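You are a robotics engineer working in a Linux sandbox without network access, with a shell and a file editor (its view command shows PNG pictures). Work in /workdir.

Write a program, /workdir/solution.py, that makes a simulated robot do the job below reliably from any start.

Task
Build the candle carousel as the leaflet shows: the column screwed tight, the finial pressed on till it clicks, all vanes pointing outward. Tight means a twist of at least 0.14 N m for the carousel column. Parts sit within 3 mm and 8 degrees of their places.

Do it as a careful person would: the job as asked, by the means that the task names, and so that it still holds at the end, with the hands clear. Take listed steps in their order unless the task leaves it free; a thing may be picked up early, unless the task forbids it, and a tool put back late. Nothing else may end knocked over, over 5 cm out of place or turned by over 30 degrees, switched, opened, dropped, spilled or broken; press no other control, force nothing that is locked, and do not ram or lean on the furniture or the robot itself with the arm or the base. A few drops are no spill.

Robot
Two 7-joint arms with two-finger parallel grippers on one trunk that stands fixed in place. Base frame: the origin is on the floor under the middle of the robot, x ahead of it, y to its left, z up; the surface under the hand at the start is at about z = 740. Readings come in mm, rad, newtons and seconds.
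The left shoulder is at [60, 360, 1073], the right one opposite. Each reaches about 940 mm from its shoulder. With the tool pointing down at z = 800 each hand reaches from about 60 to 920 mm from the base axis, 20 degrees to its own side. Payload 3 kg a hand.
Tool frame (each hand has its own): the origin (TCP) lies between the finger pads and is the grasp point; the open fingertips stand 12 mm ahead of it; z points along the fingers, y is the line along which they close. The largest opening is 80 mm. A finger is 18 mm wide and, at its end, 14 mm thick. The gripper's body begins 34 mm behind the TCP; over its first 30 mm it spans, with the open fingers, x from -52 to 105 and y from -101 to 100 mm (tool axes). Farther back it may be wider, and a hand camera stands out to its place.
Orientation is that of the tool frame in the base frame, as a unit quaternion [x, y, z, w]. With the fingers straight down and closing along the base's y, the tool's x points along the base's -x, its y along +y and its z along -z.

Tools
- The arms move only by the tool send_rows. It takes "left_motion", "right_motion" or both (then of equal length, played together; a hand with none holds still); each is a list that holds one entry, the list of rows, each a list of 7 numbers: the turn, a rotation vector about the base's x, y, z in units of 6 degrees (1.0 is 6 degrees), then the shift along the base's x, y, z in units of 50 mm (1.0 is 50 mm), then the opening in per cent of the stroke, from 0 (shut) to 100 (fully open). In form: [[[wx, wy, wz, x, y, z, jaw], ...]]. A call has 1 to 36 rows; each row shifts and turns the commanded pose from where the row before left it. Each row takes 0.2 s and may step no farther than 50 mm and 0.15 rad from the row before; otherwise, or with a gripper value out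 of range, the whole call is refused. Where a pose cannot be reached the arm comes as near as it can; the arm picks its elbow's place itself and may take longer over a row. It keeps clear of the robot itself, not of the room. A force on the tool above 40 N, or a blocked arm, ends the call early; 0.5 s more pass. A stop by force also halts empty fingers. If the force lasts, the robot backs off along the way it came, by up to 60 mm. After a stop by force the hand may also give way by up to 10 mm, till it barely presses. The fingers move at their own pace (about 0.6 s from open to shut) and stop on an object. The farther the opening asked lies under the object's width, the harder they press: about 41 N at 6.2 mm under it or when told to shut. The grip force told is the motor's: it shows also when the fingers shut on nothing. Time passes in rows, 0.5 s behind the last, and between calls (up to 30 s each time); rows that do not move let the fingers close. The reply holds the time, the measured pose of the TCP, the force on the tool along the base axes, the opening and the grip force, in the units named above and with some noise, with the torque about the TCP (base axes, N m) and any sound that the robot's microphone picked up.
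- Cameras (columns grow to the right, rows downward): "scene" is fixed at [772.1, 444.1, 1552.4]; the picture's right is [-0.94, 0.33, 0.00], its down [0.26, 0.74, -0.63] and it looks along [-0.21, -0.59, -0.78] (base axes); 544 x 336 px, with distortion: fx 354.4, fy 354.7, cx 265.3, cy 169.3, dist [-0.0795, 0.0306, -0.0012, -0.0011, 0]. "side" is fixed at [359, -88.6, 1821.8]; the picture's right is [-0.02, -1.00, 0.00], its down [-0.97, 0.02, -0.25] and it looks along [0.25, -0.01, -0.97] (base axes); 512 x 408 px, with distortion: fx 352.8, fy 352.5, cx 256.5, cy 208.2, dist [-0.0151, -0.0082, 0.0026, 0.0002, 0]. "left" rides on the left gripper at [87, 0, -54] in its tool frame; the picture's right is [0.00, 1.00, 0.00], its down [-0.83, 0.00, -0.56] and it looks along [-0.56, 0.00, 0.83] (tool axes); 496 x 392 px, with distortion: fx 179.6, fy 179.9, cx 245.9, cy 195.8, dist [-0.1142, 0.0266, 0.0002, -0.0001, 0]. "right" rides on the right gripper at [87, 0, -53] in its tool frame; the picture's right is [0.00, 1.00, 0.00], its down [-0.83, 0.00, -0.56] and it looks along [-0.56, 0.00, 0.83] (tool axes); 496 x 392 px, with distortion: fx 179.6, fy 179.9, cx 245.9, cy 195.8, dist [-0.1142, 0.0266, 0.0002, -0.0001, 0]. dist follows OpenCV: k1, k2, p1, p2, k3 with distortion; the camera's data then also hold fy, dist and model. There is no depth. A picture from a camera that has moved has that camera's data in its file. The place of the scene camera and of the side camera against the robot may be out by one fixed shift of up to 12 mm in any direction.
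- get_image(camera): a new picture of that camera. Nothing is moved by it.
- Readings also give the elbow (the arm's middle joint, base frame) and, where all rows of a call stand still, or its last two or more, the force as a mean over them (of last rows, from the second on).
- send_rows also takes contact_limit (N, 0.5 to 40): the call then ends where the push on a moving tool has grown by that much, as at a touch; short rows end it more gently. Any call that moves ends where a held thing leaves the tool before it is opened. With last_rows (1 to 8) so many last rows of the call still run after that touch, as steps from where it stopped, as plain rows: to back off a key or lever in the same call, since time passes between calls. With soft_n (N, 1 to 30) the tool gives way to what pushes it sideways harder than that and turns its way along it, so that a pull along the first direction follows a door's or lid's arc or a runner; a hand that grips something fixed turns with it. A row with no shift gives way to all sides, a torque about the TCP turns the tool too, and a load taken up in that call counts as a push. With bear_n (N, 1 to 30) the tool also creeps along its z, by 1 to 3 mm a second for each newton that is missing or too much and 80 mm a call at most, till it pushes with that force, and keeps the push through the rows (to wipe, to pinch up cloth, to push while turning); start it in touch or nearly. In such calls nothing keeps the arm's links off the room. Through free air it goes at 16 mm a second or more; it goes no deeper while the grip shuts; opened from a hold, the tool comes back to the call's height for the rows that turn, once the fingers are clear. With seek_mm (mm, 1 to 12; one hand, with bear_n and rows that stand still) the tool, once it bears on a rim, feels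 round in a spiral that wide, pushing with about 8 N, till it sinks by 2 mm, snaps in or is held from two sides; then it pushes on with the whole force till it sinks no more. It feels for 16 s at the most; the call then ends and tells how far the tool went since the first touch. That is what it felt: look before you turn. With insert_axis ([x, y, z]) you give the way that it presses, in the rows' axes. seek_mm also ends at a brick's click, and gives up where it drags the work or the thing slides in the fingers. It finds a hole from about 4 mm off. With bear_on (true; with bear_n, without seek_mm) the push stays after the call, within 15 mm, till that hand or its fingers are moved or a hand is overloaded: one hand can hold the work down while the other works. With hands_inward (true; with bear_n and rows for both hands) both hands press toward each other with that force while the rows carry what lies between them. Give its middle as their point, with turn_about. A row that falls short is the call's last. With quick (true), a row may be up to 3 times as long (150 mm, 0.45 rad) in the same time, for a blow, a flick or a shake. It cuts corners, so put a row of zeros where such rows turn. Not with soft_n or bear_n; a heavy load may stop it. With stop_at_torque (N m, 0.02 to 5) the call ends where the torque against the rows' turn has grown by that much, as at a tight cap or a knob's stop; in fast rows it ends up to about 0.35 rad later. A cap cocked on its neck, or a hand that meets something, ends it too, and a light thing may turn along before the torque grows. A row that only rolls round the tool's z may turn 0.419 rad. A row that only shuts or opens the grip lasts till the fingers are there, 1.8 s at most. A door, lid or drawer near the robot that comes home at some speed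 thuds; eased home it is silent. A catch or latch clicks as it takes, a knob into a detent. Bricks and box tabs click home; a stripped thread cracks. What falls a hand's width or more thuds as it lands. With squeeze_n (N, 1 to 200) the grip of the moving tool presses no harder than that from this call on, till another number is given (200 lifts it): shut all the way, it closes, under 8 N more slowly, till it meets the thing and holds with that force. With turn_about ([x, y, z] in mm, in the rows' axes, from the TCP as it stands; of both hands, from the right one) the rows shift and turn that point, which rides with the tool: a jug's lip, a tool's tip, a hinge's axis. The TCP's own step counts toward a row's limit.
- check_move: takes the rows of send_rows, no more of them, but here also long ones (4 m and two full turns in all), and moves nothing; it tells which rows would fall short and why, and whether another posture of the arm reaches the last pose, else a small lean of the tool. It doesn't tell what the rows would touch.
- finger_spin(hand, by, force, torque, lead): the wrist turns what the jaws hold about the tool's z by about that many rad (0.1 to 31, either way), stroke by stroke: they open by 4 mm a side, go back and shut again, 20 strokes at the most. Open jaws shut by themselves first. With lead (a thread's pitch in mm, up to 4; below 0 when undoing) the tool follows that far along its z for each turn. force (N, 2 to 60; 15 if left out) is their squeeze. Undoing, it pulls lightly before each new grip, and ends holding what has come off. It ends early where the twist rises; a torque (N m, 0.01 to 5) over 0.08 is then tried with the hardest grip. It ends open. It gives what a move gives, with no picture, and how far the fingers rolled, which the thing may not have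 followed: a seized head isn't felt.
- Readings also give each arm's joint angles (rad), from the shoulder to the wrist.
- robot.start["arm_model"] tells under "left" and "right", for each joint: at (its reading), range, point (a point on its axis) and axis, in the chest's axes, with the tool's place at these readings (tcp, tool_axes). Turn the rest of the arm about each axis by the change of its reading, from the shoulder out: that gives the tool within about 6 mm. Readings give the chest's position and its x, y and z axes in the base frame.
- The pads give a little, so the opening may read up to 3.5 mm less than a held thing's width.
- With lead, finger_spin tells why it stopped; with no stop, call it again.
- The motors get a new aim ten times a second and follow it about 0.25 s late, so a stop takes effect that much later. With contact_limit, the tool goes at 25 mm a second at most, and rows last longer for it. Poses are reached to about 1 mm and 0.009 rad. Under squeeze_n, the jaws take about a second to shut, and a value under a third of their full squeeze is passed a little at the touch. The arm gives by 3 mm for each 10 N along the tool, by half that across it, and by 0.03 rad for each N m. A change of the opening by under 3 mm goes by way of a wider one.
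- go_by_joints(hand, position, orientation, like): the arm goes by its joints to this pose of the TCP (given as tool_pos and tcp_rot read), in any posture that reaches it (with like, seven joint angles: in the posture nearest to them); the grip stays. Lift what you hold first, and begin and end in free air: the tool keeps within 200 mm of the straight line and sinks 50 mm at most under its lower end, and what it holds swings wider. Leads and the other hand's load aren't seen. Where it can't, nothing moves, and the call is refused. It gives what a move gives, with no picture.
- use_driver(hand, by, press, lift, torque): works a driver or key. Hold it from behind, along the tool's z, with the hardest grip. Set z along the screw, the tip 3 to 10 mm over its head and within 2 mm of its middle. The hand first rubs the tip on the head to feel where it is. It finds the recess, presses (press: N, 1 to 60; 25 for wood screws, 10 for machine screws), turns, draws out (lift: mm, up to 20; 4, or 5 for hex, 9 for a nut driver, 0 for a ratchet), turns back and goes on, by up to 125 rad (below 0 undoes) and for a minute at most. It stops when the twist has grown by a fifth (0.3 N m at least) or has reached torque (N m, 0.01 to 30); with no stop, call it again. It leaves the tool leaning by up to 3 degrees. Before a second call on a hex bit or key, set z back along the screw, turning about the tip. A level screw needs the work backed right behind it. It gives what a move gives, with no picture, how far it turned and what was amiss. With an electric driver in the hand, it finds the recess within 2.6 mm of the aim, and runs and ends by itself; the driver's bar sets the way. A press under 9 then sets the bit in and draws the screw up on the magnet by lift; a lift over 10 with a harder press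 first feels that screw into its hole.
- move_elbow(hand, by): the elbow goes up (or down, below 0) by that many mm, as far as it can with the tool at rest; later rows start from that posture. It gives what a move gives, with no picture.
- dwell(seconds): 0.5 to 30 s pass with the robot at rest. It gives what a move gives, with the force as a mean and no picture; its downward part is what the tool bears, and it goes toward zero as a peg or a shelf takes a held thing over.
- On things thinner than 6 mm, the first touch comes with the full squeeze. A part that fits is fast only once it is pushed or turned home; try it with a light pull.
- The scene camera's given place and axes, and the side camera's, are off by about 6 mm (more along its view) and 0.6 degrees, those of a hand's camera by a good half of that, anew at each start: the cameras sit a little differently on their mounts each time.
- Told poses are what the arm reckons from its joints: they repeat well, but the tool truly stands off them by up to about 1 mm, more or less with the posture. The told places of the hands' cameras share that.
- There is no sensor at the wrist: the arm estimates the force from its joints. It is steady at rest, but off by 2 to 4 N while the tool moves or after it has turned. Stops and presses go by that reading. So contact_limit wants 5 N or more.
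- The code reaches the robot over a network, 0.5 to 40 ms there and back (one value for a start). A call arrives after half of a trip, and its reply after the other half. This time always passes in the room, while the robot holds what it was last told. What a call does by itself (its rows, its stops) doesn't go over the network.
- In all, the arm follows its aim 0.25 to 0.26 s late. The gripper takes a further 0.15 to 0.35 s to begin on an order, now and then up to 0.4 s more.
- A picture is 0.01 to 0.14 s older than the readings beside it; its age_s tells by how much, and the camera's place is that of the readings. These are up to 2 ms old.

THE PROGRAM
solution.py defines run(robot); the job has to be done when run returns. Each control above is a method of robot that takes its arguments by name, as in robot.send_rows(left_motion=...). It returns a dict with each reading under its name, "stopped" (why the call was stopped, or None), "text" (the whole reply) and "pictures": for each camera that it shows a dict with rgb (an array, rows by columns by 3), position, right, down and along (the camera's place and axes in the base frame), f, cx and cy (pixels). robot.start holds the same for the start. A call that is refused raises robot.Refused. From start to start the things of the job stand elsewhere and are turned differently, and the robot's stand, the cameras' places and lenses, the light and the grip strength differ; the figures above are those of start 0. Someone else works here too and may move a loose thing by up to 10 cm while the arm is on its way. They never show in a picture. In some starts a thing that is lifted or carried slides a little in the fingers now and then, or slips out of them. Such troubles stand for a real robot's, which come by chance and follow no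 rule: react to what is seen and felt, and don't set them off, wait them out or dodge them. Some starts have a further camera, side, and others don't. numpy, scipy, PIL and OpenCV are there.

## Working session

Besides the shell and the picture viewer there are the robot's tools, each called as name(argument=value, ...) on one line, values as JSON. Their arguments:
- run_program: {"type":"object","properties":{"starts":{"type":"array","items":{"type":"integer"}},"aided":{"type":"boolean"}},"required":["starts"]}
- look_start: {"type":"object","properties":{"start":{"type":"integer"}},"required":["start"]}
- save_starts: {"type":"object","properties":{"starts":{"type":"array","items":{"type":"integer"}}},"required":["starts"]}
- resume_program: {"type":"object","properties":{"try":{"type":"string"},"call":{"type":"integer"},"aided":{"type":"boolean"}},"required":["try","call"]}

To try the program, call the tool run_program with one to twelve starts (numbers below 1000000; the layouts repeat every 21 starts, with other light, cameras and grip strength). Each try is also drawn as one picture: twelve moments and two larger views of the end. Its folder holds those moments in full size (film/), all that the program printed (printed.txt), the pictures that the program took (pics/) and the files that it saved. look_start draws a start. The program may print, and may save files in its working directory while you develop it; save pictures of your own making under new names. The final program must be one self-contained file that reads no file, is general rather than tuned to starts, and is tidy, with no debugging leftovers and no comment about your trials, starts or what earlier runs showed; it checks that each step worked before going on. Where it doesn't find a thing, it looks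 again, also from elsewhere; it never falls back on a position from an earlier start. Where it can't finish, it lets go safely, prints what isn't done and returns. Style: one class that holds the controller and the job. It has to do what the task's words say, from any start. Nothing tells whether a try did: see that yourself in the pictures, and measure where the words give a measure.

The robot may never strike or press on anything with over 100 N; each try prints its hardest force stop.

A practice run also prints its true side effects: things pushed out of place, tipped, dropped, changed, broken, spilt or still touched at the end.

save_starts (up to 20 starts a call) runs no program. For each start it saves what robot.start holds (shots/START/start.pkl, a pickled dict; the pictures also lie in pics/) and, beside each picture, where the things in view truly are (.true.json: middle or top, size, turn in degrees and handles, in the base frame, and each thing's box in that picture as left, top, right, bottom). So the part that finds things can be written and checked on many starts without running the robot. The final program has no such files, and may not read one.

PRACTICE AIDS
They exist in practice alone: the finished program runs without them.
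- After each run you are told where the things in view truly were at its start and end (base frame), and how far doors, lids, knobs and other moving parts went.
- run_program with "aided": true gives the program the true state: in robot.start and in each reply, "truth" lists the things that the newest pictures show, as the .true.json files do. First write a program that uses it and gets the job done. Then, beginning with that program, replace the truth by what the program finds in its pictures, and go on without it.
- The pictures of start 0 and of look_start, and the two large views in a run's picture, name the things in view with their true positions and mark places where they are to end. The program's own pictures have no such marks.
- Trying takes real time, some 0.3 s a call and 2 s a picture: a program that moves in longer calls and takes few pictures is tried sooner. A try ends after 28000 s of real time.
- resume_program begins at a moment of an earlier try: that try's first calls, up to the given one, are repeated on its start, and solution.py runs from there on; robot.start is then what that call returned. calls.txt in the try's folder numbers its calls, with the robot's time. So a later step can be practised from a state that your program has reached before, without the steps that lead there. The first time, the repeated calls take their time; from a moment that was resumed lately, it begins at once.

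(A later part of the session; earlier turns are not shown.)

```bash
cd /workdir && cat src/00_head* src/02_const* src/05_math* src/06_shapes* src/07_optics* src/10_motion*
```

```text
"""Build the candle carousel: holders, tealights, column, hub, finial, six vanes.

Lengths are in mm and angles in rad. A pose is a 4 x 4 matrix in the base frame.
"""
import functools
import itertools
from types import SimpleNamespace as Record

import cv2
import numpy as np
from scipy.optimize import least_squares
from scipy.sparse.csgraph import dijkstra
from scipy.spatial import ConvexHull, KDTree
from scipy.spatial.transform import Rotation

X, Y, Z = np.eye(3)
HANDS = ("left", "right")
deg = np.radians
inverse = np.linalg.inv


TABLE = 740.0
STILL = (np.zeros(3), np.zeros(3))
STRAIGHTEST_ELBOW = 0.6
REACH = 825.0
OTHER = {"left": "right", "right": "left"}
COMPASS = np.float32([np.cos(np.arange(10) * np.pi / 5), np.sin(np.arange(10) * np.pi / 5)])
PLAUSIBLE, SURE = 0.5, 0.7
GAMMA = 2.2

# How far a fit may move a pose: along x, y, z and about them.
FREE = [10, 10, 10, 0.3, 0.3, 0.3]
RESTING = [10, 10, 0.1, 0.002, 0.002, 0.3]
ROCKING = [10, 10, 0.15, 0.02, 0.02, 0.3]
HELD_DOWN = [1, 1, 0.3, 0.02, 0.02, 0.03]
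UPRIGHT = [10, 10, 5, 0.002, 0.002, 0.3]

# Views of the table: hand, the camera's x and y, and the way that it looks.
STATIONS = [("left", 450, 130, 0), ("left", 600, 420, -60), ("right", 450, -620, 0), ("right", 450, -370, 0),
            ("right", 450, -120, 0), ("right", 680, -60, -60), ("right", 700, -560, 45)]
PARKING = {"left": (400, 500, 1080), "right": (400, -580, 1080)}

# Heights above a part's seat: where it first can touch, below which it is in, and where the hand stops; and the push.
SEATS = {"holder": Record(entry=4, inside=2.2, stop=0, force=6),
         "tealight": Record(entry=11, inside=6.5, stop=3, force=6),
         "column": Record(entry=12, inside=8.5, stop=5.5, force=6),
         "hub": Record(entry=24, inside=12, stop=0, force=6),
         "finial": Record(entry=8, inside=2.5, stop=0, force=18),
         "vane": Record(entry=12, inside=7, stop=-1.5, force=6)}
PITCH = 1.5 / (2 * np.pi)
SETBACKS = 40

def unit(v):
    v = np.asarray(v, float)
    return v / np.maximum(np.linalg.norm(v, axis=-1, keepdims=True), 1e-12)


def norm(v):
    return np.linalg.norm(v, axis=-1)


def wrap(angle, period=2 * np.pi):
    return (angle + period / 2) % period - period / 2


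def turn(vector):
    """The pose that only turns, by a rotation vector."""
    pose = np.eye(4)
    pose[:3, :3] = cv2.Rodrigues(np.asarray(vector, float))[0]
    return pose


def shift(*vector):
    """The pose that only shifts."""
    pose = np.eye(4)
    pose[:3, 3] = np.ravel(vector)
    return pose


def frame(origin, z, y):
    """The pose at origin with the given z axis and its y axis as near to y as may be."""
    z = unit(z)
    x = unit(np.cross(y, z))
    pose = shift(origin)
    pose[:3, :3] = np.c_[x, np.cross(z, x), z]
    return pose


def apply(pose, points):
    return np.asarray(points, float) @ pose[:3, :3].T + pose[:3, 3]


def difference(start, end):
    """The shift and the rotation vector, in the base axes, that lead from start to end."""
    return end[:3, 3] - start[:3, 3], Rotation.from_matrix(end[:3, :3] @ start[:3, :3].T).as_rotvec()


def fingers_down(point, yaw=0.0, pitch=0.0):
    """A tool pose with the camera looking towards yaw; pitch swings the fingers the same way."""
    return shift(point) @ turn(Z * yaw) @ turn(Y * (np.pi - pitch))


def heading(vector):
    return np.arctan2(vector[1], vector[0])


def bearing(yaw):
    return np.array([np.cos(yaw), np.sin(yaw), 0.0])


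def viewpoint(place, distance, yaw, elevation):
    """The tool pose whose camera looks at a place from that far away."""
    tool = fingers_down(np.zeros(3), yaw, deg(55.75) - elevation)
    return shift(place - apply(tool @ CAMERA_MOUNT, distance * Z)) @ tool


def likeliest(misses):
    """The offset at which a hole is most likely met, given the offsets at which it wasn't."""
    grid = np.moveaxis(np.mgrid[-4:4.1:0.25, -4:4.1:0.25], 0, -1)
    chance = (1 + norm(grid / [1.6, 1.1]) ** 2) ** -2
    for miss in misses:
        chance *= 1 - 0.8 * np.exp(-norm((grid - miss) / [1.2, 0.9]) ** 4)
    return grid.reshape(-1, 2)[np.argmax(cv2.GaussianBlur(chance, (0, 0), 3))]


def in_work_area(points):
    """Whether points lie where this job's parts may be; farther left stand things that belong to other work."""
    return (np.abs(points[..., 0] - 630) < 400) & (points[..., 1] < 330)


def without(things, *some):
    return [thing for thing in things if all(thing is not one for one in some)]


# ---------------------------------------------------------------------- shapes

def box(x, y, z):
    return np.array(list(itertools.product(x, y, z)), float)


def lathe(*profile, sides=36):
    """The corners of a turned solid, from its (radius, height) pairs."""
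    return np.array([radius * bearing(yaw) + height * Z for radius, height in profile
                     for yaw in np.arange(sides) * 2 * np.pi / sides])


def thin(points, spacing):
    """One point for each cell of a grid."""
    return points[np.unique(np.round(points / spacing), axis=0, return_index=True)[1]]


def along(start, end, step):
    count = max(1, int(norm(end - start) / step))
    return start + (end - start) * ((np.arange(count) + 0.5) / count)[:, None]


def solid(corners, step=2.5):
    """A convex solid: its planes, points on its skin, and edges as (point, tangent, two normals)."""
    hull = ConvexHull(corners)
    normals, edges, skin = hull.equations[:, :3], [], [corners]
    for face, (triangle, neighbours) in enumerate(zip(hull.simplices, hull.neighbors)):
        for k, neighbour in enumerate(neighbours):
            start, end = corners[np.delete(triangle, k)]
            if neighbour > face and normals[face] @ normals[neighbour] < 0.9999:
                edges += [(point, unit(end - start), normals[face], normals[neighbour])
                          for point in along(start, end, step)]
        a, b, c = corners[triangle]
        skin += [along(point, c, step) for point in along(a, b, step)]
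    edges = np.array(edges)
    middle = (corners.min(0) + corners.max(0)) / 2
    return Record(corners=corners, planes=thin(hull.equations, 1e-3), edges=edges, middle=middle,
                  radius=norm(corners - middle).max(), skin=thin(np.vstack([edges[:, 0], *skin]), 1.4 * step))


def engraving(corners, step=2.0):
    """The edges of an opening in a face that looks up."""
    return np.array([(point, unit(end - start), Z, Z) for start, end in zip(corners, np.roll(corners, 1, 0))
                     for point in along(start, end, step)])


def grasps(role, tip, approach, closing, width, play=8, spins=1, sides=(1,), leans=(0,), cost=0.0):
    """Ways to hold a thing, as tool poses in its frame, with the fingertips as deep as tip."""
    return [Record(role=role, width=width, opening=width + 2 * play, family=(role, cost, side, lean, *approach),
                   cost=cost + abs(lean) / 15,
                   pose=turn(Z * spin * 2 * np.pi / spins) @ frame(tip, approach, side * np.array(closing))
                   @ shift(10 * np.sin(deg(lean)), 0, -9 * abs(np.sin(deg(lean)))) @ turn(Y * deg(lean)) @ shift(0, 0, -12))
            for spin, side, lean in itertools.product(range(spins), sides, leans)]


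def from_above(depth, width, play=8):
    return grasps("top", depth * Z, -Z, Y, width, play, spins=24, leans=(0, -7, 7, -14, 14, -22, 22, -32, 32))


def from_beside(height, width):
    return grasps("side", (-width / 2 + 2, 0, height), -X, Y, width, spins=24, sides=(1, -1), leans=(0, -20, 20), cost=2)


def vane_grasps():
    """By the post's top, by the blade's tip, and by the post's two ends where the vane lies on its side."""
    found = grasps("top", 26.5 * Z, -Z, Y, 12, play=7, leans=(0, 10, 20, 30, -10, -20, -30))
    found += grasps("blade", apply(BLADE, 44 * X), -X, BLADE[:3, 2], 2, play=8, sides=(1, -1))
    for rest, (depth, shallow), (play, narrow) in itertools.product(VANE_RESTS[:2], [(4, 0), (2, 1)], [(7, 0), (3, 1)]):
        found += grasps("ends", 20 * Z - depth * rest[2, :3], -rest[2, :3], Z, 40, play, sides=(1, -1),
                        leans=(0, -10, 10, -15, 15, -20, 20, -26, 26, -32, 32, -45, 45), cost=shallow + narrow)
    return found


def pinches(pose, random, square, count=4000):
    """Chance grasps of a vane at a pose, good enough to lift it out of a tight place.

    It may turn as the fingers shut, unless they are to be square to its post, as a vane in a slot needs them.
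    """
    found, down = [], -pose[2, :3]
    for pinch in random.integers(2 if square else len(PINCHES), size=count):
        point, line, limit, cost = PINCHES[pinch]
        twist, roll, lean, aside = random.uniform(-1, 1, 4) * ([0, 0, 50, 3] if square else [limit, 12, 50, 3])
        depth, play = random.uniform([2.5, 2.5], [6, 7])
        closing = apply(turn(down * deg(twist)), line * random.choice([-1, 1])) + np.tan(deg(roll)) * down
        approach = np.cross(closing, np.cross(down, closing))
        tip = point + depth * down + aside * unit(np.cross(down, closing))
        tool = grasps("pinch", tip, approach, closing, 0, leans=[lean])[0].pose
        skin = apply(inverse(tool), VANE.skin)
        between = skin[(np.abs(skin[:, 0]) < 11) & (skin[:, 2] < 14), 1]
        if len(between) > 20 and np.ptp(between) < 76:
            found.append(Record(role="pinch", width=np.ptp(between), opening=min(80, np.ptp(between) + 2 * play),
                                pose=tool @ shift(0, (between.min() + between.max()) / 2, 0),
                                cost=cost + (abs(twist) + abs(roll)) / 10 + abs(lean) / 20 + (13 - play - depth) / 4))
    return found


def shape(name, tint, solids, tinted=None, marks=(), fold=0, rests=(np.eye(4),), holds=(), contrast=None):
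    """A kind of thing. It looks the same fold times in a turn about its z (0: always)."""
    tinted = range(len(solids)) if tinted is None else tinted
    groups = [part.edges for part in solids] + list(marks)
    owner = np.concatenate([np.full(len(edges), i) for i, edges in enumerate(groups)])
    corners = np.vstack([part.corners for part in solids])
    coloured = np.vstack([solids[i].corners for i in tinted])
    size = norm(np.ptp(coloured, axis=0))
    return Record(name=name, tint=tint, solids=solids, edges=np.concatenate(groups), owner=owner,
                  tinted=np.isin(owner, tinted), corners=corners, core=spread(coloured, 26), size=size,
                  middle=(coloured.min(0) + coloured.max(0)) / 2, fold=fold, rests=rests,
                  grasps=holds, contrast=contrast or tint, skin=np.vstack([part.skin for part in solids]))


def spread(points, count):
    """So many of the points, as far from each other as may be."""
    chosen, gap = [], norm(points - points.mean(0))
    for _ in range(min(count, len(points))):
        chosen.append(points[np.argmax(gap)])
        gap = norm(points[:, None] - np.array(chosen)).min(1)
    return np.array(chosen)


BASE_TOP = 24.0
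RECESSES = [turn(Z * deg(120 * k)) @ shift(58, 0, BASE_TOP - 4) for k in range(3)]
SLOTS = [turn(Z * deg(60 * k)) @ shift(32, 0, 2) for k in range(6)]
DROOP = shift(0, 0, 12) @ turn(Y * deg(3.5)) @ shift(0, 0, -12)
BLADE = shift(0, 0, 24) @ turn(X * deg(35))
BLADE_OUTLINE = (6, 4), (51.1, 15), (55.2, 15.9), (59.3, 14.3), (64.8, 7), (67.7, 2.7)

# Where a vane can be pinched: a point, the closing line, by how many degrees that may be missed, and a cost.
PINCHES = [(33 * Z, Y, 20, 0), (39 * Z, X, 45, 0), (4 * Z, X, 45, 0.3), (20 * Z, Z, 25, 0), (24 * Z + 30 * X, X, 6, 0.8),
           (24 * Z + 28 * X, Z, 50, 1.5), (24 * Z + 52 * X, Z, 50, 2), (24 * Z + 52 * X, BLADE[:3, 2], 20, 0.5)]
VANE_RESTS = [shift(0, 0, 7) @ turn(Y * deg(-7)) @ turn(X * deg(90 * side)) for side in (-1, 1)] + [shift(0, 0, 5)]

BASE = shape("base", "brown", [solid(lathe((92, 0), (92, BASE_TOP), sides=96), 5),
                               solid(lathe((4, BASE_TOP), (4, 36), sides=8))],
             tinted=[0], marks=[engraving(apply(place, lathe((23, 4)))) for place in RECESSES], fold=3)
HOLDER = shape("holder", "red", [solid(lathe((22, 0), (22, 12.8)))], marks=[engraving(lathe((20.2, 12.8)))],
               holds=from_above(5, 44))
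TEALIGHT = shape("tealight", "white", [solid(lathe((19, 0), (19, 18.2))), solid(lathe((18.9, 18.4), (18.9, 18.5)))],
                 tinted=[1], holds=from_above(7, 38), contrast="light")
COLUMN = shape("column", "pale", [solid(lathe(*profile, sides=20)) for profile in (
    [(18, 0), (19, 7), (16.8, 15), (11, 22)], [(11, 22), (11, 82)],
    [(11, 82), (13.7, 85), (13.7, 113), (7, 119)], [(2.9, 119), (2.9, 141)])], tinted=[0, 1, 2],
               holds=from_above(100, 27) + from_beside(98, 27))
HUB = shape("hub", "pale", [solid(lathe((42.5, 0), (42.5, 14), sides=60)), solid(lathe((9, 14), (9, 36), sides=20)),
                            solid(lathe((3, 36), (3, 44), sides=10))],
            marks=[engraving(apply(place, box([-5.4, 5.4], [-3.9, 3.9], [12])[[0, 1, 3, 2]])) for place in SLOTS],
            fold=6, holds=from_above(20, 18))
FINIAL = shape("finial", "red", [solid(lathe((9.2, 0), (9.2, 10), sides=20)),
                                 solid(lathe((9.2, 10), (10.7, 12.6), (9.8, 21), (7.2, 27.6), (1, 37), sides=20))],
               holds=from_above(7, 21) + from_beside(17, 21))
VANE = shape("vane", "blue", [solid(box([-4.6, 4.6], [-3.5, 3.5], [0, 12]), 2), solid(box([-6.8, 6.8], [-5.8, 5.8], [12, 39.9]), 2),
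                              solid(apply(BLADE, np.vstack([box([x], [-y, y], [-1, 1]) for x, y in BLADE_OUTLINE])), 2)],
             fold=1, rests=VANE_RESTS, holds=vane_grasps())
PARTS = HUB, COLUMN, HOLDER, TEALIGHT, FINIAL, VANE
RACK = shape("rack", "pale", [solid(box([-100, 100], [-70, 70], [0, 17]), 5)], fold=2)

FINISHED = shape("carousel", "blue", [solid(lathe((104, 145), (104, 185)), 8), solid(lathe((20, 0), (12, 215)), 5),
                                      solid(lathe((80, 0), (80, 42)), 5)])

SHEET = shift(0, 0, 3) @ turn(Y * deg(-60))
LEAFLET = shape("leaflet", "white", [solid(np.vstack([apply(SHEET, box([0, 297], [-210, 210], [0])),
                                                      box([-2, 210], [-210, 210], [0])]), 6)], fold=1)
WALL = box([180], np.arange(-800, 800, 20), np.arange(0, 500, 20))

# What is printed on the sheet, as ellipses: the middle, the half axes and the darkness.
PRINTS = np.array([(281, 64, 10, 135, 0.6), (217, 132, 31, 47, 1), (216, -1, 26, 40, 0.5), (215, -134, 25, 39, 0.45),
                   (114, 132, 16, 25, 0.45), (115, -1, 16, 24, 0.45), (104, -134, 10, 23, 0.25),
                   (57, 132, 12, 20, 0.5), (26, 132, 14, 20, 0.45), (69, -1, 14, 24, 0.8), (29, -1, 18, 28, 1),
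                   (45, -134, 36, 36, 1)])

CAMERA_MOUNT = shift(86.65, 0, -53.55) @ turn(Z * deg(90)) @ turn(X * deg(-34.25))


def gripper(opening):
    """The hand as boxes (low corner, high corner) in the tool frame; the camera's come last."""
    boxes = []
    for side in (-1, 1):
        boxes.append([[-9, side * opening / 2, -10], [9, side * (opening / 2 + 14), 12]])
< truncated lines 312-320 >
...ow, high, int((high - low) / 9) + 2) for low, high in part.T))
                      for part in gripper(opening)])


def gaps(tool, opening, points, load=None, floor=TABLE):
    """The room left round the fingers and the load, and round the hand's body; the floor counts only when touched."""
    boxes = gripper(opening)
    if load is not None:
        boxes = np.concatenate([boxes, load])
    local = apply(inverse(tool), points[norm(points - apply(tool, -50 * Z)) < 220])
    room = np.maximum(boxes[:, None, 0] - local, local - boxes[:, None, 1]).max(2).min(1, initial=99)
    room[4:9] -= 3
    height = tool[2, 3] + np.sum(np.min(boxes * tool[2, :3], 1), 1) - floor - 1.5
    height[4:9] -= 3.2
    room = np.where(height < 0, np.minimum(room, height), room)
    return np.delete(room, np.s_[4:9]).min(), room[4:9].min()


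def fitting(kind, hold, width, role, margin=1.5):
    """The plain grasps of a role that leave room for a hand which has this hold already."""
    other = apply(hold, gripper_skin(width + 14))
    return [grasp for grasp in kind.grasps if grasp.role == role and grasp.cost == 0
            and min(gaps(grasp.pose, grasp.opening, other, floor=-np.inf)) > margin]


def stands_in_hand(hold):
    """Whether a vane is held by its post's top so that the hand will clear the finial and the other vanes."""
    lean = np.arctan2(-hold[0, 2], -hold[2, 2])
    return deg(-5) < lean < deg(24) and hold[1, 1] > 0.99 and 36.5 < hold[2, 3] < 45 and abs(hold[0, 3]) < 5


def apart(kind, one, other):
    """How far two poses of a thing differ, a turn that doesn't show left aside."""
    points = kind.core if kind.fold == 1 else np.array([kind.middle - Z * kind.size / 2, kind.middle + Z * kind.size / 2])
    return norm(apply(one, points) - apply(other, points)).max()


# ---------------------------------------------------------------------- optics

def project(view, points):
    """The pixels of points in the base frame; what the lens can't show goes far outside."""
    local = (points - view.pose[:3, 3]) @ view.pose[:3, :3]
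    depth = np.maximum(local[..., 2], 1.0)
    x, y = local[..., 0] / depth, local[..., 1] / depth
    k1, k2, p1, p2, k3 = view.dist
    r2 = np.minimum(x * x + y * y, 6.0)
    radial = 1 + r2 * (k1 + r2 * (k2 + r2 * k3))
    return np.stack([x * radial + 2 * p1 * x * y + p2 * (r2 + 2 * x * x),
                     y * radial + 2 * p2 * x * y + p1 * (r2 + 2 * y * y)], -1) * view.focal + view.centre


def onto_level(view, pixels, height):
    """Where the rays through the pixels meet a level plane."""
    lens = np.array([[view.focal[0], 0, view.centre[0]], [0, view.focal[1], view.centre[1]], [0, 0, 1]])
    flat = cv2.undistortPoints(np.float32(pixels)[:, None], lens, np.array(view.dist))[:, 0]
    rays = np.c_[flat, np.ones(len(flat))] @ view.pose[:3, :3].T
    return view.pose[:3, 3] + rays * ((height - view.pose[2, 3]) / np.minimum(rays[:, 2:], -1e-3))


def sample(image, pixels, outside=0.0, method=cv2.INTER_LINEAR):
    flat = np.float32(np.clip(pixels, -99, 9999)).reshape(-1, 2)
    padded = np.resize(flat, (len(flat) // 1000 + 1, 1000, 2))
    values = cv2.remap(image, padded, None, method, borderValue=(outside,) * 3)
    return values.reshape(-1, *image.shape[2:])[:len(flat)].reshape(*pixels.shape[:-1], *image.shape[2:])


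def ramp(value, low, high):
    return np.clip((value - low) / (high - low), 0, 1).astype(np.float32)


def tints(rgb):
    """How far each pixel has each colour, judged against the grey of the table."""
    log = np.log(cv2.GaussianBlur(rgb, (0, 0), 0.6) + 0.025)
    chroma = log[..., :2] - log[..., 1:]
    some = chroma[:320:4, ::4].reshape(-1, 2)
    grey = np.array([0.1, 0.09])
    for tolerance in (0.25, 0.15, 0.08, 0.08):
        grey = np.median(np.vstack([grey, some[norm(some - grey) < tolerance]]), axis=0)
    a, b = np.moveaxis(chroma - grey, -1, 0)
    light = log.mean(2)
    neutral = 1 - ramp(np.hypot(a, b), 0.12, 0.2)
    weight = neutral * (np.arange(len(rgb)) < 320)[:, None]
    for _ in range(3):
        total, count = (cv2.GaussianBlur(cv2.resize(layer, None, fx=0.125, fy=0.125, interpolation=cv2.INTER_AREA), (0, 0), 6)
                        for layer in (weight * light, weight))
        glow = light - cv2.resize(total / (count + 1e-9), light.shape[::-1])
        weight = weight * (1.02 - ramp(np.abs(glow), 0.1, 0.25))
    return {"blue": ramp(0.15 * ramp(-glow, 0.4, 1.0) - b, 0.08, 0.28), "red": ramp(a - 2 * np.abs(b), 0.1, 0.35),
            "pale": ramp(b, 0.09, 0.2) * ramp(b - 1.2 * a, -0.05, 0.05) * ramp(a, -0.05, 0.02),
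            "brown": ramp(np.minimum(a, 1.5 * b), 0.06, 0.16) * ramp(1.6 * a - b, -0.05, 0.1),
            "white": neutral * ramp(glow, 0.06, 0.22), "table": neutral * ramp(glow, -1.2, -0.8),
            "light": 4 * light - 3 * ramp(np.hypot(a, b), 0.4, 0.6)}


def screened(eye, points, part, grow):
    """Which points a convex solid hides from the eye; all in the solid's frame."""
    rays = points - eye
    nearest = np.clip(rays @ (part.middle - eye) / np.sum(rays * rays, 1), 0, 1)
    hidden = norm(eye + nearest[:, None] * rays - part.middle) < part.radius + grow
    if hidden.any():
        height = part.planes[:, :3] @ eye + part.planes[:, 3] - grow
        slope = rays[hidden] @ part.planes[:, :3].T
        crossing = -height / np.where(np.abs(slope) < 1e-9, 1e-9, slope)
        enter, leave = np.where(slope < 0, crossing, 0).max(1), np.where(slope >= 0, crossing, 1).min(1)
        hidden[hidden] = np.maximum(enter, 0) < np.minimum(leave, 1)
    return hidden


def strongest_edges(view, edges, reach, tint):
    """Search along the normals: the offset of the best edge, and its contrast."""
    pixels, normals, outline = edges.pixels, edges.normals, edges.outline
    steps = np.arange(-reach - 2, reach + 2.01, 0.25)
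    path = pixels[:, None] + steps[:, None] * normals[:, None]
    sideways = (normals[:, ::-1] * [-1, 1])[:, None]
    profile = sum(sample(view.rgb, path + k * sideways, method=cv2.INTER_CUBIC) for k in (-1, 0, 1)) / 3
    slope = norm(profile[:, 6:] - profile[:, :-6])
    colour = sample(view.tints[tint], path)
    fading = np.where(outline[:, None], ramp(colour[:, :-16] - colour[:, 16:], 0, 1), 0)
    rows = np.arange(len(pixels))
    best = np.argmax(slope[:, 5:-5] * (0.2 + fading), 1) + 5
    light, middle, around = np.abs(profile) ** GAMMA, best, np.arange(-5, 6)
    for _ in range(2):
        taps = np.clip(np.round(middle), 5, slope.shape[1] - 6).astype(int)[:, None] + around
        window = norm(light[rows[:, None], taps + 6] - light[rows[:, None], taps])
        window = np.maximum(window - 0.4 * window.max(1, keepdims=True), 0)
        middle = taps[:, 5] + window @ around / (window.sum(1) + 1e-9)
    return steps[3] + 0.25 * middle, slope[rows, best] / (profile.mean((1, 2)) + 0.05)


class Carousel:
    """The controller of both arms and the job that they do.

    A step that goes wrong raises RuntimeError; the job then frees the hands, looks again and goes on.
    """

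    def __init__(self, robot):
        self.robot = robot
        self.now = robot.start
        self.model = robot.start["arm_model"]
        self.aim = {hand: self.pose(hand) for hand in HANDS}
        self.jaw = {hand: 80.0 for hand in HANDS}
        self.camera = {hand: CAMERA_MOUNT for hand in HANDS}
        self.held = {hand: None for hand in HANDS}
        self.busy = {hand: False for hand in HANDS}
        self.random = np.random.default_rng(0)
        self.sounds = ""
        self.things = []
        self.places = []
        self.clutter = np.zeros((0, 3))
        self.table = np.zeros((0, 3))
        self.base = Record(kind=BASE, thing=None, on=None)
        self.tight = False
        self.streak = 0

    # ---------------------------------------------------------------- readings

    def pose(self, hand):
        pose = shift(self.now[hand + "_tool_pos"])
        pose[:3, :3] = Rotation.from_quat(self.now[hand + "_tcp_rot"]).as_matrix()
        return pose

    def joints(self, hand):
        return np.array(self.now[hand + "_joint angles"])

    def opening(self, hand):
        return self.now[hand + "_opening"]

    def twist(self, hand):
        """The torque on the tool about its own axis."""
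        return self.now[hand + "_wrist_torque"] @ self.pose(hand)[:3, 2]

    def call(self, control, **arguments):
        reply = getattr(self.robot, control)(**arguments)
        self.now = {**self.now, **reply}
        self.sounds += str(reply.get("heard") or "")
        for hand, thing in self.held.items():
            if thing:
                thing.pose = self.pose(hand) @ inverse(thing.hold)
        return reply

    def move(self, control, hand, reached, /, **arguments):
        """Make a call that moves a hand; returns whether it ended at the touch or twist that was asked for."""
        stopped = self.call(control, **arguments)["stopped"]
        self.aim[hand] = self.pose(hand) if stopped else reached
        if stopped and "left the tool" in stopped:
            if self.held[hand]:
                raise RuntimeError(f"the {self.lose(hand).kind.name} slipped out")
            if control == "send_rows":
                return False
        if stopped and "asked" not in stopped:
            raise RuntimeError(f"the {hand} hand was stopped: {stopped}")
        return bool(stopped)

    # -------------------------------------------------------------- kinematics

    def forward(self, hand, joints):
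        """The tool pose, and a point on each joint's axis with that axis."""
        model = self.model[hand]
        pose = shift(self.now["chest position"])
        points, axes = np.empty((7, 3)), np.empty((7, 3))
        for i, (point, axis, at) in enumerate(zip(model["point"], model["axis"], model["at"])):
            points[i], axes[i] = apply(pose, point), pose[:3, :3] @ axis
            step = turn(np.multiply(axis, joints[i] - at))
            step[:3, 3] = point - step[:3, :3] @ point
            pose = pose @ step
        tool = shift(model["tcp"])
        tool[:3, :3] = np.transpose(model["tool_axes"])
        return pose @ tool, points, axes

    def shoulder(self, hand):
        return np.add(self.now["chest position"], self.model[hand]["point"][0])

    def solve(self, hand, goal, seed, relax=False):
        """Joint angles near the seed that reach the goal, or None. With relax they shun their limits."""
        low, high = np.transpose(self.model[hand]["range"]) + [[0.1], [-0.1]]
        low[3] = STRAIGHTEST_ELBOW
        joints = np.clip(seed, low, high)
        for step in range(40):
            pose, points, axes = self.forward(hand, joints)
            move, rotation = difference(pose, goal)
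            error = np.r_[move / 400, rotation]
            easing = relax and step < 15
            if norm(error) < 1e-3 and not easing:
                return joints
            jacobian = np.c_[np.cross(axes, pose[:3, 3] - points) / 400, axes].T
            pseudo = jacobian.T @ np.linalg.inv(jacobian @ jacobian.T + 1e-3 * np.eye(6))
            change = pseudo @ error
            if easing:
                push = np.maximum(0, low + 0.4 - joints) - np.maximum(0, joints - high + 0.4)
                wish = push - 0.3 * joints * [0, 0, 1, 0, 0.3, 0, 0]
                change += wish - pseudo @ jacobian @ wish
            joints = np.clip(joints + change * min(1, 0.5 / np.abs(change).max()), low, high)
        return None

    def strain(self, hand, joints):
        """How awkward a posture is, and how far from the present one."""
        low, high = np.transpose(self.model[hand]["range"])
        low[3], low[5] = STRAIGHTEST_ELBOW - 0.25, 0.0
        cramp = np.maximum(0, 0.5 - np.minimum(joints - low, high - joints))
        return 3 * cramp.sum() + 0.5 * abs(joints[2]) + 0.1 * abs(joints[4]) + 0.1 * np.abs(joints - self.joints(hand)).max()

    def postures(self, hand, goal):
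        """Joint angles that reach the goal, the most comfortable first."""
        offset = apply(goal, -200 * Z) - self.shoulder(hand)
        swing = heading(offset) * self.model[hand]["axis"][0][2]
        found = [self.solve(hand, goal, np.array([swing, 0.1, 0, 2.0, 0, 1.1, wrist]), relax=True) for wrist in (-2.4, 0.8)]
        return sorted((joints for joints in found if joints is not None), key=lambda joints: self.strain(hand, joints))

    # ------------------------------------------------------------------ motion

    def rows(self, hand, rows, **options):
        """Play rows of (rotation vector, shift) at the hand's present jaw order."""
        motion = [[*map(float, np.r_[rotation / deg(6), move / 50]), self.jaw[hand] / 0.8] for rotation, move in rows]
        reached = self.aim[hand].copy()
        for rotation, move in rows:
            reached[:3, :3] = turn(rotation)[:3, :3] @ reached[:3, :3]
            reached[:3, 3] += move
        return self.move("send_rows", hand, reached, **{hand + "_motion": [motion]}, **options)

    def line(self, hand, goal, speed=150, **options):
        """Move in a straight line; returns whether a touch ended the move."""
        move, rotation = difference(self.aim[hand], goal)
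        count = int(max(1, np.ceil(norm(move) / (speed * 0.2)), np.ceil(norm(rotation) / 0.1)))
        return any(self.rows(hand, [(rotation / count, move / count)] * min(36, count - first), **options)
                   for first in range(0, count, 36))

    def settle(self, hand, goal, speed=60):
        """Move in a straight line, and then take out what the arm stays off its goal."""
        self.line(hand, goal, speed)
        for _ in range(6):
            move, rotation = difference(self.pose(hand), goal)
            if norm(move[:2]) < 0.5 or norm(move) > 3:
                break
            self.rows(hand, [(0.7 * rotation, 0.7 * move)])
            self.aim[hand] = goal

    def grip(self, hand, opening, squeeze=200):
        self.jaw[hand] = float(opening)
        self.rows(hand, [STILL] * 3, squeeze_n=squeeze)

    def swing(self, hand, goal, joints):
        """Go by the joints, in halves where the way is long, bent or refused; False if even a short way is refused."""
        line = np.linspace(self.aim[hand][:3, 3], goal[:3, 3], 30)
        postures = np.linspace(self.joints(hand), joints, 9)
        poses = [self.forward(hand, posture)[0] for posture in postures]
        sweep = np.abs(postures[-1] - postures[0]).max()
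        if sweep < 2.8 and all(norm(line - pose[:3, 3]).min() < 150 and pose[2, 3] > line[:, 2].min() - 35 for pose in poses):
            try:
                self.move("go_by_joints", hand, goal, position=goal[:3, 3].tolist(), like=joints.tolist(),
                          orientation=Rotation.from_matrix(goal[:3, :3]).as_quat().tolist(), hand=hand)
                return True
            except self.robot.Refused:
                if sweep < 0.3:
                    return False
        return self.swing(hand, poses[4], postures[4]) and self.swing(hand, goal, joints)
```

```bash
cd /workdir && cat src/50_handle.py
```

```text
    # ---------------------------------------------------------------- handling

    def glance(self, hand, *offsets):
        """Pictures from where the hand is and from the offsets (tool axes) that are free."""
        start, points, views = self.aim[hand], self.obstacles(hand), [self.look(hand)]
        for offset in offsets:
            goal = start @ shift(offset)
            joints = self.solve(hand, goal, self.joints(hand))
            if (joints is not None and self.arm_gap(hand, joints, points) > 0
                    and min(gaps(goal, self.opening(hand), points, self.load(hand))) > 3):
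                self.line(hand, goal)
                views.append(self.look(hand))
        return views

    def hands_near(self, thing):
        return sorted(HANDS, key=lambda hand: norm(thing.pose[:3, 3] - self.shoulder(hand)))

    def grasp_options(self, thing, grasps):
        options = []
        for grasp in grasps:
            tool = thing.pose @ grasp.pose
            options.append(Record(grasp=grasp, tool=tool, hover=tool @ shift(0, 0, -55), opening=grasp.opening,
                                  cost=grasp.cost + np.arccos(np.clip(-tool[2, 2], -1, 1))))
        return options

    def close_in(self, hand, thing, grasp):
        """From the hover, measure a thing and bring the fingers round it; returns how the hand is off the grasp.

        Returns None where the thing has shifted meanwhile.
        """
        slack = self.slack(thing)
        views = self.glance(hand, *([(0, 35, -10), (0, -35, -10)] if thing.tumbled or slack is FREE else []))
        self.locate(thing, views, slack)
        if not self.held[OTHER[hand]] and self.try_reversed(thing, views, slack):
            raise RuntimeError(f"the {thing.kind.name} lies the other way round")
        self.line(hand, thing.pose @ grasp.pose @ shift(0, 0, -45))
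        touched = self.line(hand, thing.pose @ grasp.pose @ shift(0, 0, -4), 25, contact_limit=7)
        for _ in range(3):
            touched = self.line(hand, thing.pose @ grasp.pose, 8, contact_limit=7) or touched
            views.append(self.look(hand))
            if not self.glimpse(thing, views, slack):
                return None
            off = inverse(thing.pose @ grasp.pose) @ self.pose(hand)
            if np.all(np.abs(off[:3, 3]) < [1.2, 1.5, 1.5]) or (touched and abs(off[1, 3]) > 3):
                break
        return off if norm(off[:3, 3]) < 4 else None

    def take(self, hand, thing, option):
        """Go to a thing and grip it."""
        grasp = option.grasp
        self.grip(hand, grasp.opening)
        self.travel(hand, option.hover, option.joints)
        self.busy[hand] = True
        for _ in range(2):
            if (off := self.close_in(hand, thing, grasp)) is not None:
                break
            self.line(hand, self.aim[hand] @ shift(0, 0, -55), 100)
        else:
            thing.score = 0.0
            raise RuntimeError(f"the fingers don't get round the {thing.kind.name}")
        self.grip(hand, 0, squeeze=15 if grasp.role == "pinch" else 200)
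        if grasp.role == "pinch":
            grasp.width = self.opening(hand)
        if not grasp.width - 6 < self.opening(hand) < grasp.width + 6:
            thing.score = 0.0
            raise RuntimeError(f"the grip on the {thing.kind.name} is {self.opening(hand):.0f} mm wide")
        thing.grasp = grasp
        thing.hold = grasp.pose @ shift(off[0, 3], 0, off[2, 3]) @ turn(Y * np.arcsin(off[0, 2]))
        self.held[hand], self.held[OTHER[hand]] = thing, None

    def lose(self, hand):
        thing, self.held[hand] = self.held[hand], None
        thing.pose = shift(0, 0, TABLE - apply(thing.pose, thing.kind.corners)[:, 2].min()) @ thing.pose
        thing.score, thing.tumbled = 0.0, True
        return thing

    def check_hold(self, hand):
        """See that the hand still holds its thing, and whether that has slid or turned in the fingers."""
        thing, view = self.held[hand], self.look(hand)
        if self.opening(hand) < 0.6 * thing.grasp.width:
            raise RuntimeError(f"the {self.lose(hand).kind.name} slipped out")
        before = view.tool @ inverse(thing.hold)

        def match(way, length, slack, handicap):
            thing.pose = shift(way * length) @ before
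            self.fit(thing, [view], slack, axes=frame(np.zeros(3), way, view.tool[:3, 1])[:3, :3])
            return self.judge(thing, [view]).score - handicap, thing.pose

        ahead, across = view.tool[:3, 2], view.tool[:3, 1]
        matches = [match(ahead, 0, [0.15, 0.1, 0.1, 0.003, 0.003, 0.003], 0)]
        for slack, handicap in (([0.15, 0.1, 4, 0.003, 0.003, 0.003], 0.05), ([0.5, 0.1, 4, 0.003, 0.2, 0.003], 0.1)):
            if max(score for score, _ in matches) < 0.8:
                matches += [match(way, length, slack, handicap) for length in (0, 3, 6, 9)
                            for way in (ahead, unit(across * across[2] - Z))]
        score, thing.pose = max(matches, key=lambda pair: pair[0])
        edges = self.edges(thing, view)
        believed = edges.outline.sum() > 20 and score > PLAUSIBLE * min(1, 1.8 * edges.outline.sum() / edges.expected)
        thing.pose = self.pose(hand) @ inverse(inverse(thing.pose) @ view.tool if believed else thing.hold)
        self.shove(thing, thing.pose)

    def rack_under(self, thing):
        """The rack, if a vane stands in one of its slots."""
        for rack in self.loose(RACK) if thing.kind is VANE and thing.pose[2, 2] > 0.98 else []:
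            if np.all(np.abs(apply(inverse(rack.pose), thing.pose[:3, 3])) < [100, 70, 14]):
                return rack
        return None

    def rack_rises(self, hand, rack):
        """Whether the rack has come up with the vane that was drawn from it."""
        view, pose = self.look(hand), rack.pose
        self.fit(rack, [view], RESTING, (3, 1.5, 1.5))
        score, rack.pose = self.judge(rack, [view]).score, pose
        return score < 0.4

    def pick(self, hand, thing, option):
        """Grip a thing and lift it clear; what is caught in something is put back."""
        self.park(OTHER[hand])
        self.take(hand, thing, option)
        gripped, rack = self.aim[hand], self.rack_under(thing)
        caught = self.line(hand, shift(0, 0, 35 if rack else 25) @ gripped, 20 if rack else 40, contact_limit=15)
        if caught or (rack and self.rack_rises(hand, rack)):
            self.line(hand, gripped, 20, contact_limit=10)
            self.let_go(hand, 5)
            thing.score = 0.0
            raise RuntimeError(f"the {thing.kind.name} is caught")

    def let_go(self, hand, play, back=55):
        """Stop pressing, open the fingers by play on each side, and draw back."""
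        if norm(self.pose(hand)[:3, 3] - self.aim[hand][:3, 3]) > 1:
            self.line(hand, self.pose(hand), 20)
        self.held[hand] = None
        self.grip(hand, min(80, self.opening(hand) + 2 + 2 * play))
        self.line(hand, self.aim[hand] @ shift(0, 0, -back), 100)
        self.busy[hand] = False

    def put_down(self, hand):
        """Lay what the hand holds on a free spot, in its usual way of resting if that can be."""
        thing = self.held[hand]
        as_held = frame(np.zeros(3), thing.pose[:3, 2], thing.pose[:3, 1])
        options = []
        for cost, attitude in [(0, rest) for rest in thing.kind.rests[:2]] + [(4, as_held)]:
            middle, bottom = apply(attitude, thing.kind.middle), apply(attitude, thing.kind.corners)[:, 2].min()
            for (crowding, spot), yaw in itertools.product(self.free_spots(), deg(np.arange(0, 360, 30))):
                tool = shift(spot) @ turn(Z * yaw) @ shift(-middle[0], -middle[1], 2 - bottom) @ attitude @ thing.hold
                options.append(Record(tool=tool, hover=shift(0, 0, 25) @ tool, opening=self.opening(hand) + 12,
                                      tumbled=cost > 0, cost=cost + crowding + norm(spot - self.aim[hand][:3, 3]) / 500))
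        self.park(OTHER[hand])
        option = self.choose(hand, options, self.obstacles(hand))
        if not option:
            raise RuntimeError(f"there is no place to put the {thing.kind.name} down")
        self.travel(hand, option.hover, option.joints)
        self.line(hand, shift(0, 0, -5) @ option.tool, 15, contact_limit=6)
        self.let_go(hand, 5)
        thing.score, thing.tumbled = 0.0, option.tumbled

    def set_aside(self, thing):
        """Move a thing, gripped in any way by either hand, to where it can be taken properly; False if none gets at it."""
        for _ in range(4 if thing.kind is VANE else 1):
            grasps = pinches(thing.pose, self.random, self.rack_under(thing)) if thing.kind is VANE else thing.kind.grasps
            options = self.grasp_options(thing, grasps)
            for hand in self.hands_near(thing):
                if option := self.choose(hand, options, self.obstacles(hand, alone=True)):
                    self.pick(hand, thing, option)
                    self.put_down(hand)
                    return True
        return False

    def pass_on(self, giver, role):
        """Hand the held thing to the other hand, low over a free part of the table."""
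        thing, taker = self.held[giver], OTHER[giver]
        options, spots = [], self.free_spots()
        for grasp in fitting(thing.kind, thing.hold, self.opening(giver), role):
            ways = {giver: thing.hold[:3, 2], taker: grasp.pose[:3, 2]}
            local = frame((thing.hold[:3, 3] + grasp.pose[:3, 3]) / 2, ways["left"] - ways["right"],
                          ways["left"] + ways["right"] + 0.01 * thing.hold[:3, 0])
            for (crowding, spot), height, yaw, roll in itertools.product(spots, (100, 135, 180), (0, -25, 25), (0, -30, 30)):
                pose = frame(spot + height * Z, bearing(deg(yaw - 90)), -Z) @ turn(Z * deg(roll)) @ inverse(local)
                tool, meeting = pose @ thing.hold, pose @ grasp.pose
                options.append(Record(tool=tool, hover=tool @ shift(0, 0, -75), opening=self.opening(giver),
                                      cost=crowding + height / 100 + abs(yaw) / 60 + abs(roll) / 60,
                                      taking=Record(grasp=grasp, tool=meeting, hover=meeting @ shift(0, 0, -65),
                                                    opening=grasp.opening, cost=0)))
        around = self.obstacles(taker, thing, alone=True)

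        def taking(option):
            choice = self.choose(taker, [option.taking], around, margin=20)
            return choice and choice.total

        option = self.choose(giver, options, self.obstacles(giver), taking, margin=20)
        if not option:
            raise RuntimeError(f"the hands find no place to pass the {thing.kind.name}")
        self.travel(giver, option.tool, option.posture)
        self.check_hold(giver)
        option = self.choose(taker, self.grasp_options(thing, [option.taking.grasp]), around)
        if not option:
            raise RuntimeError(f"the {thing.kind.name} has turned away from the {taker} hand")
        self.take(taker, thing, option)
        self.let_go(giver, 7, back=75)
```

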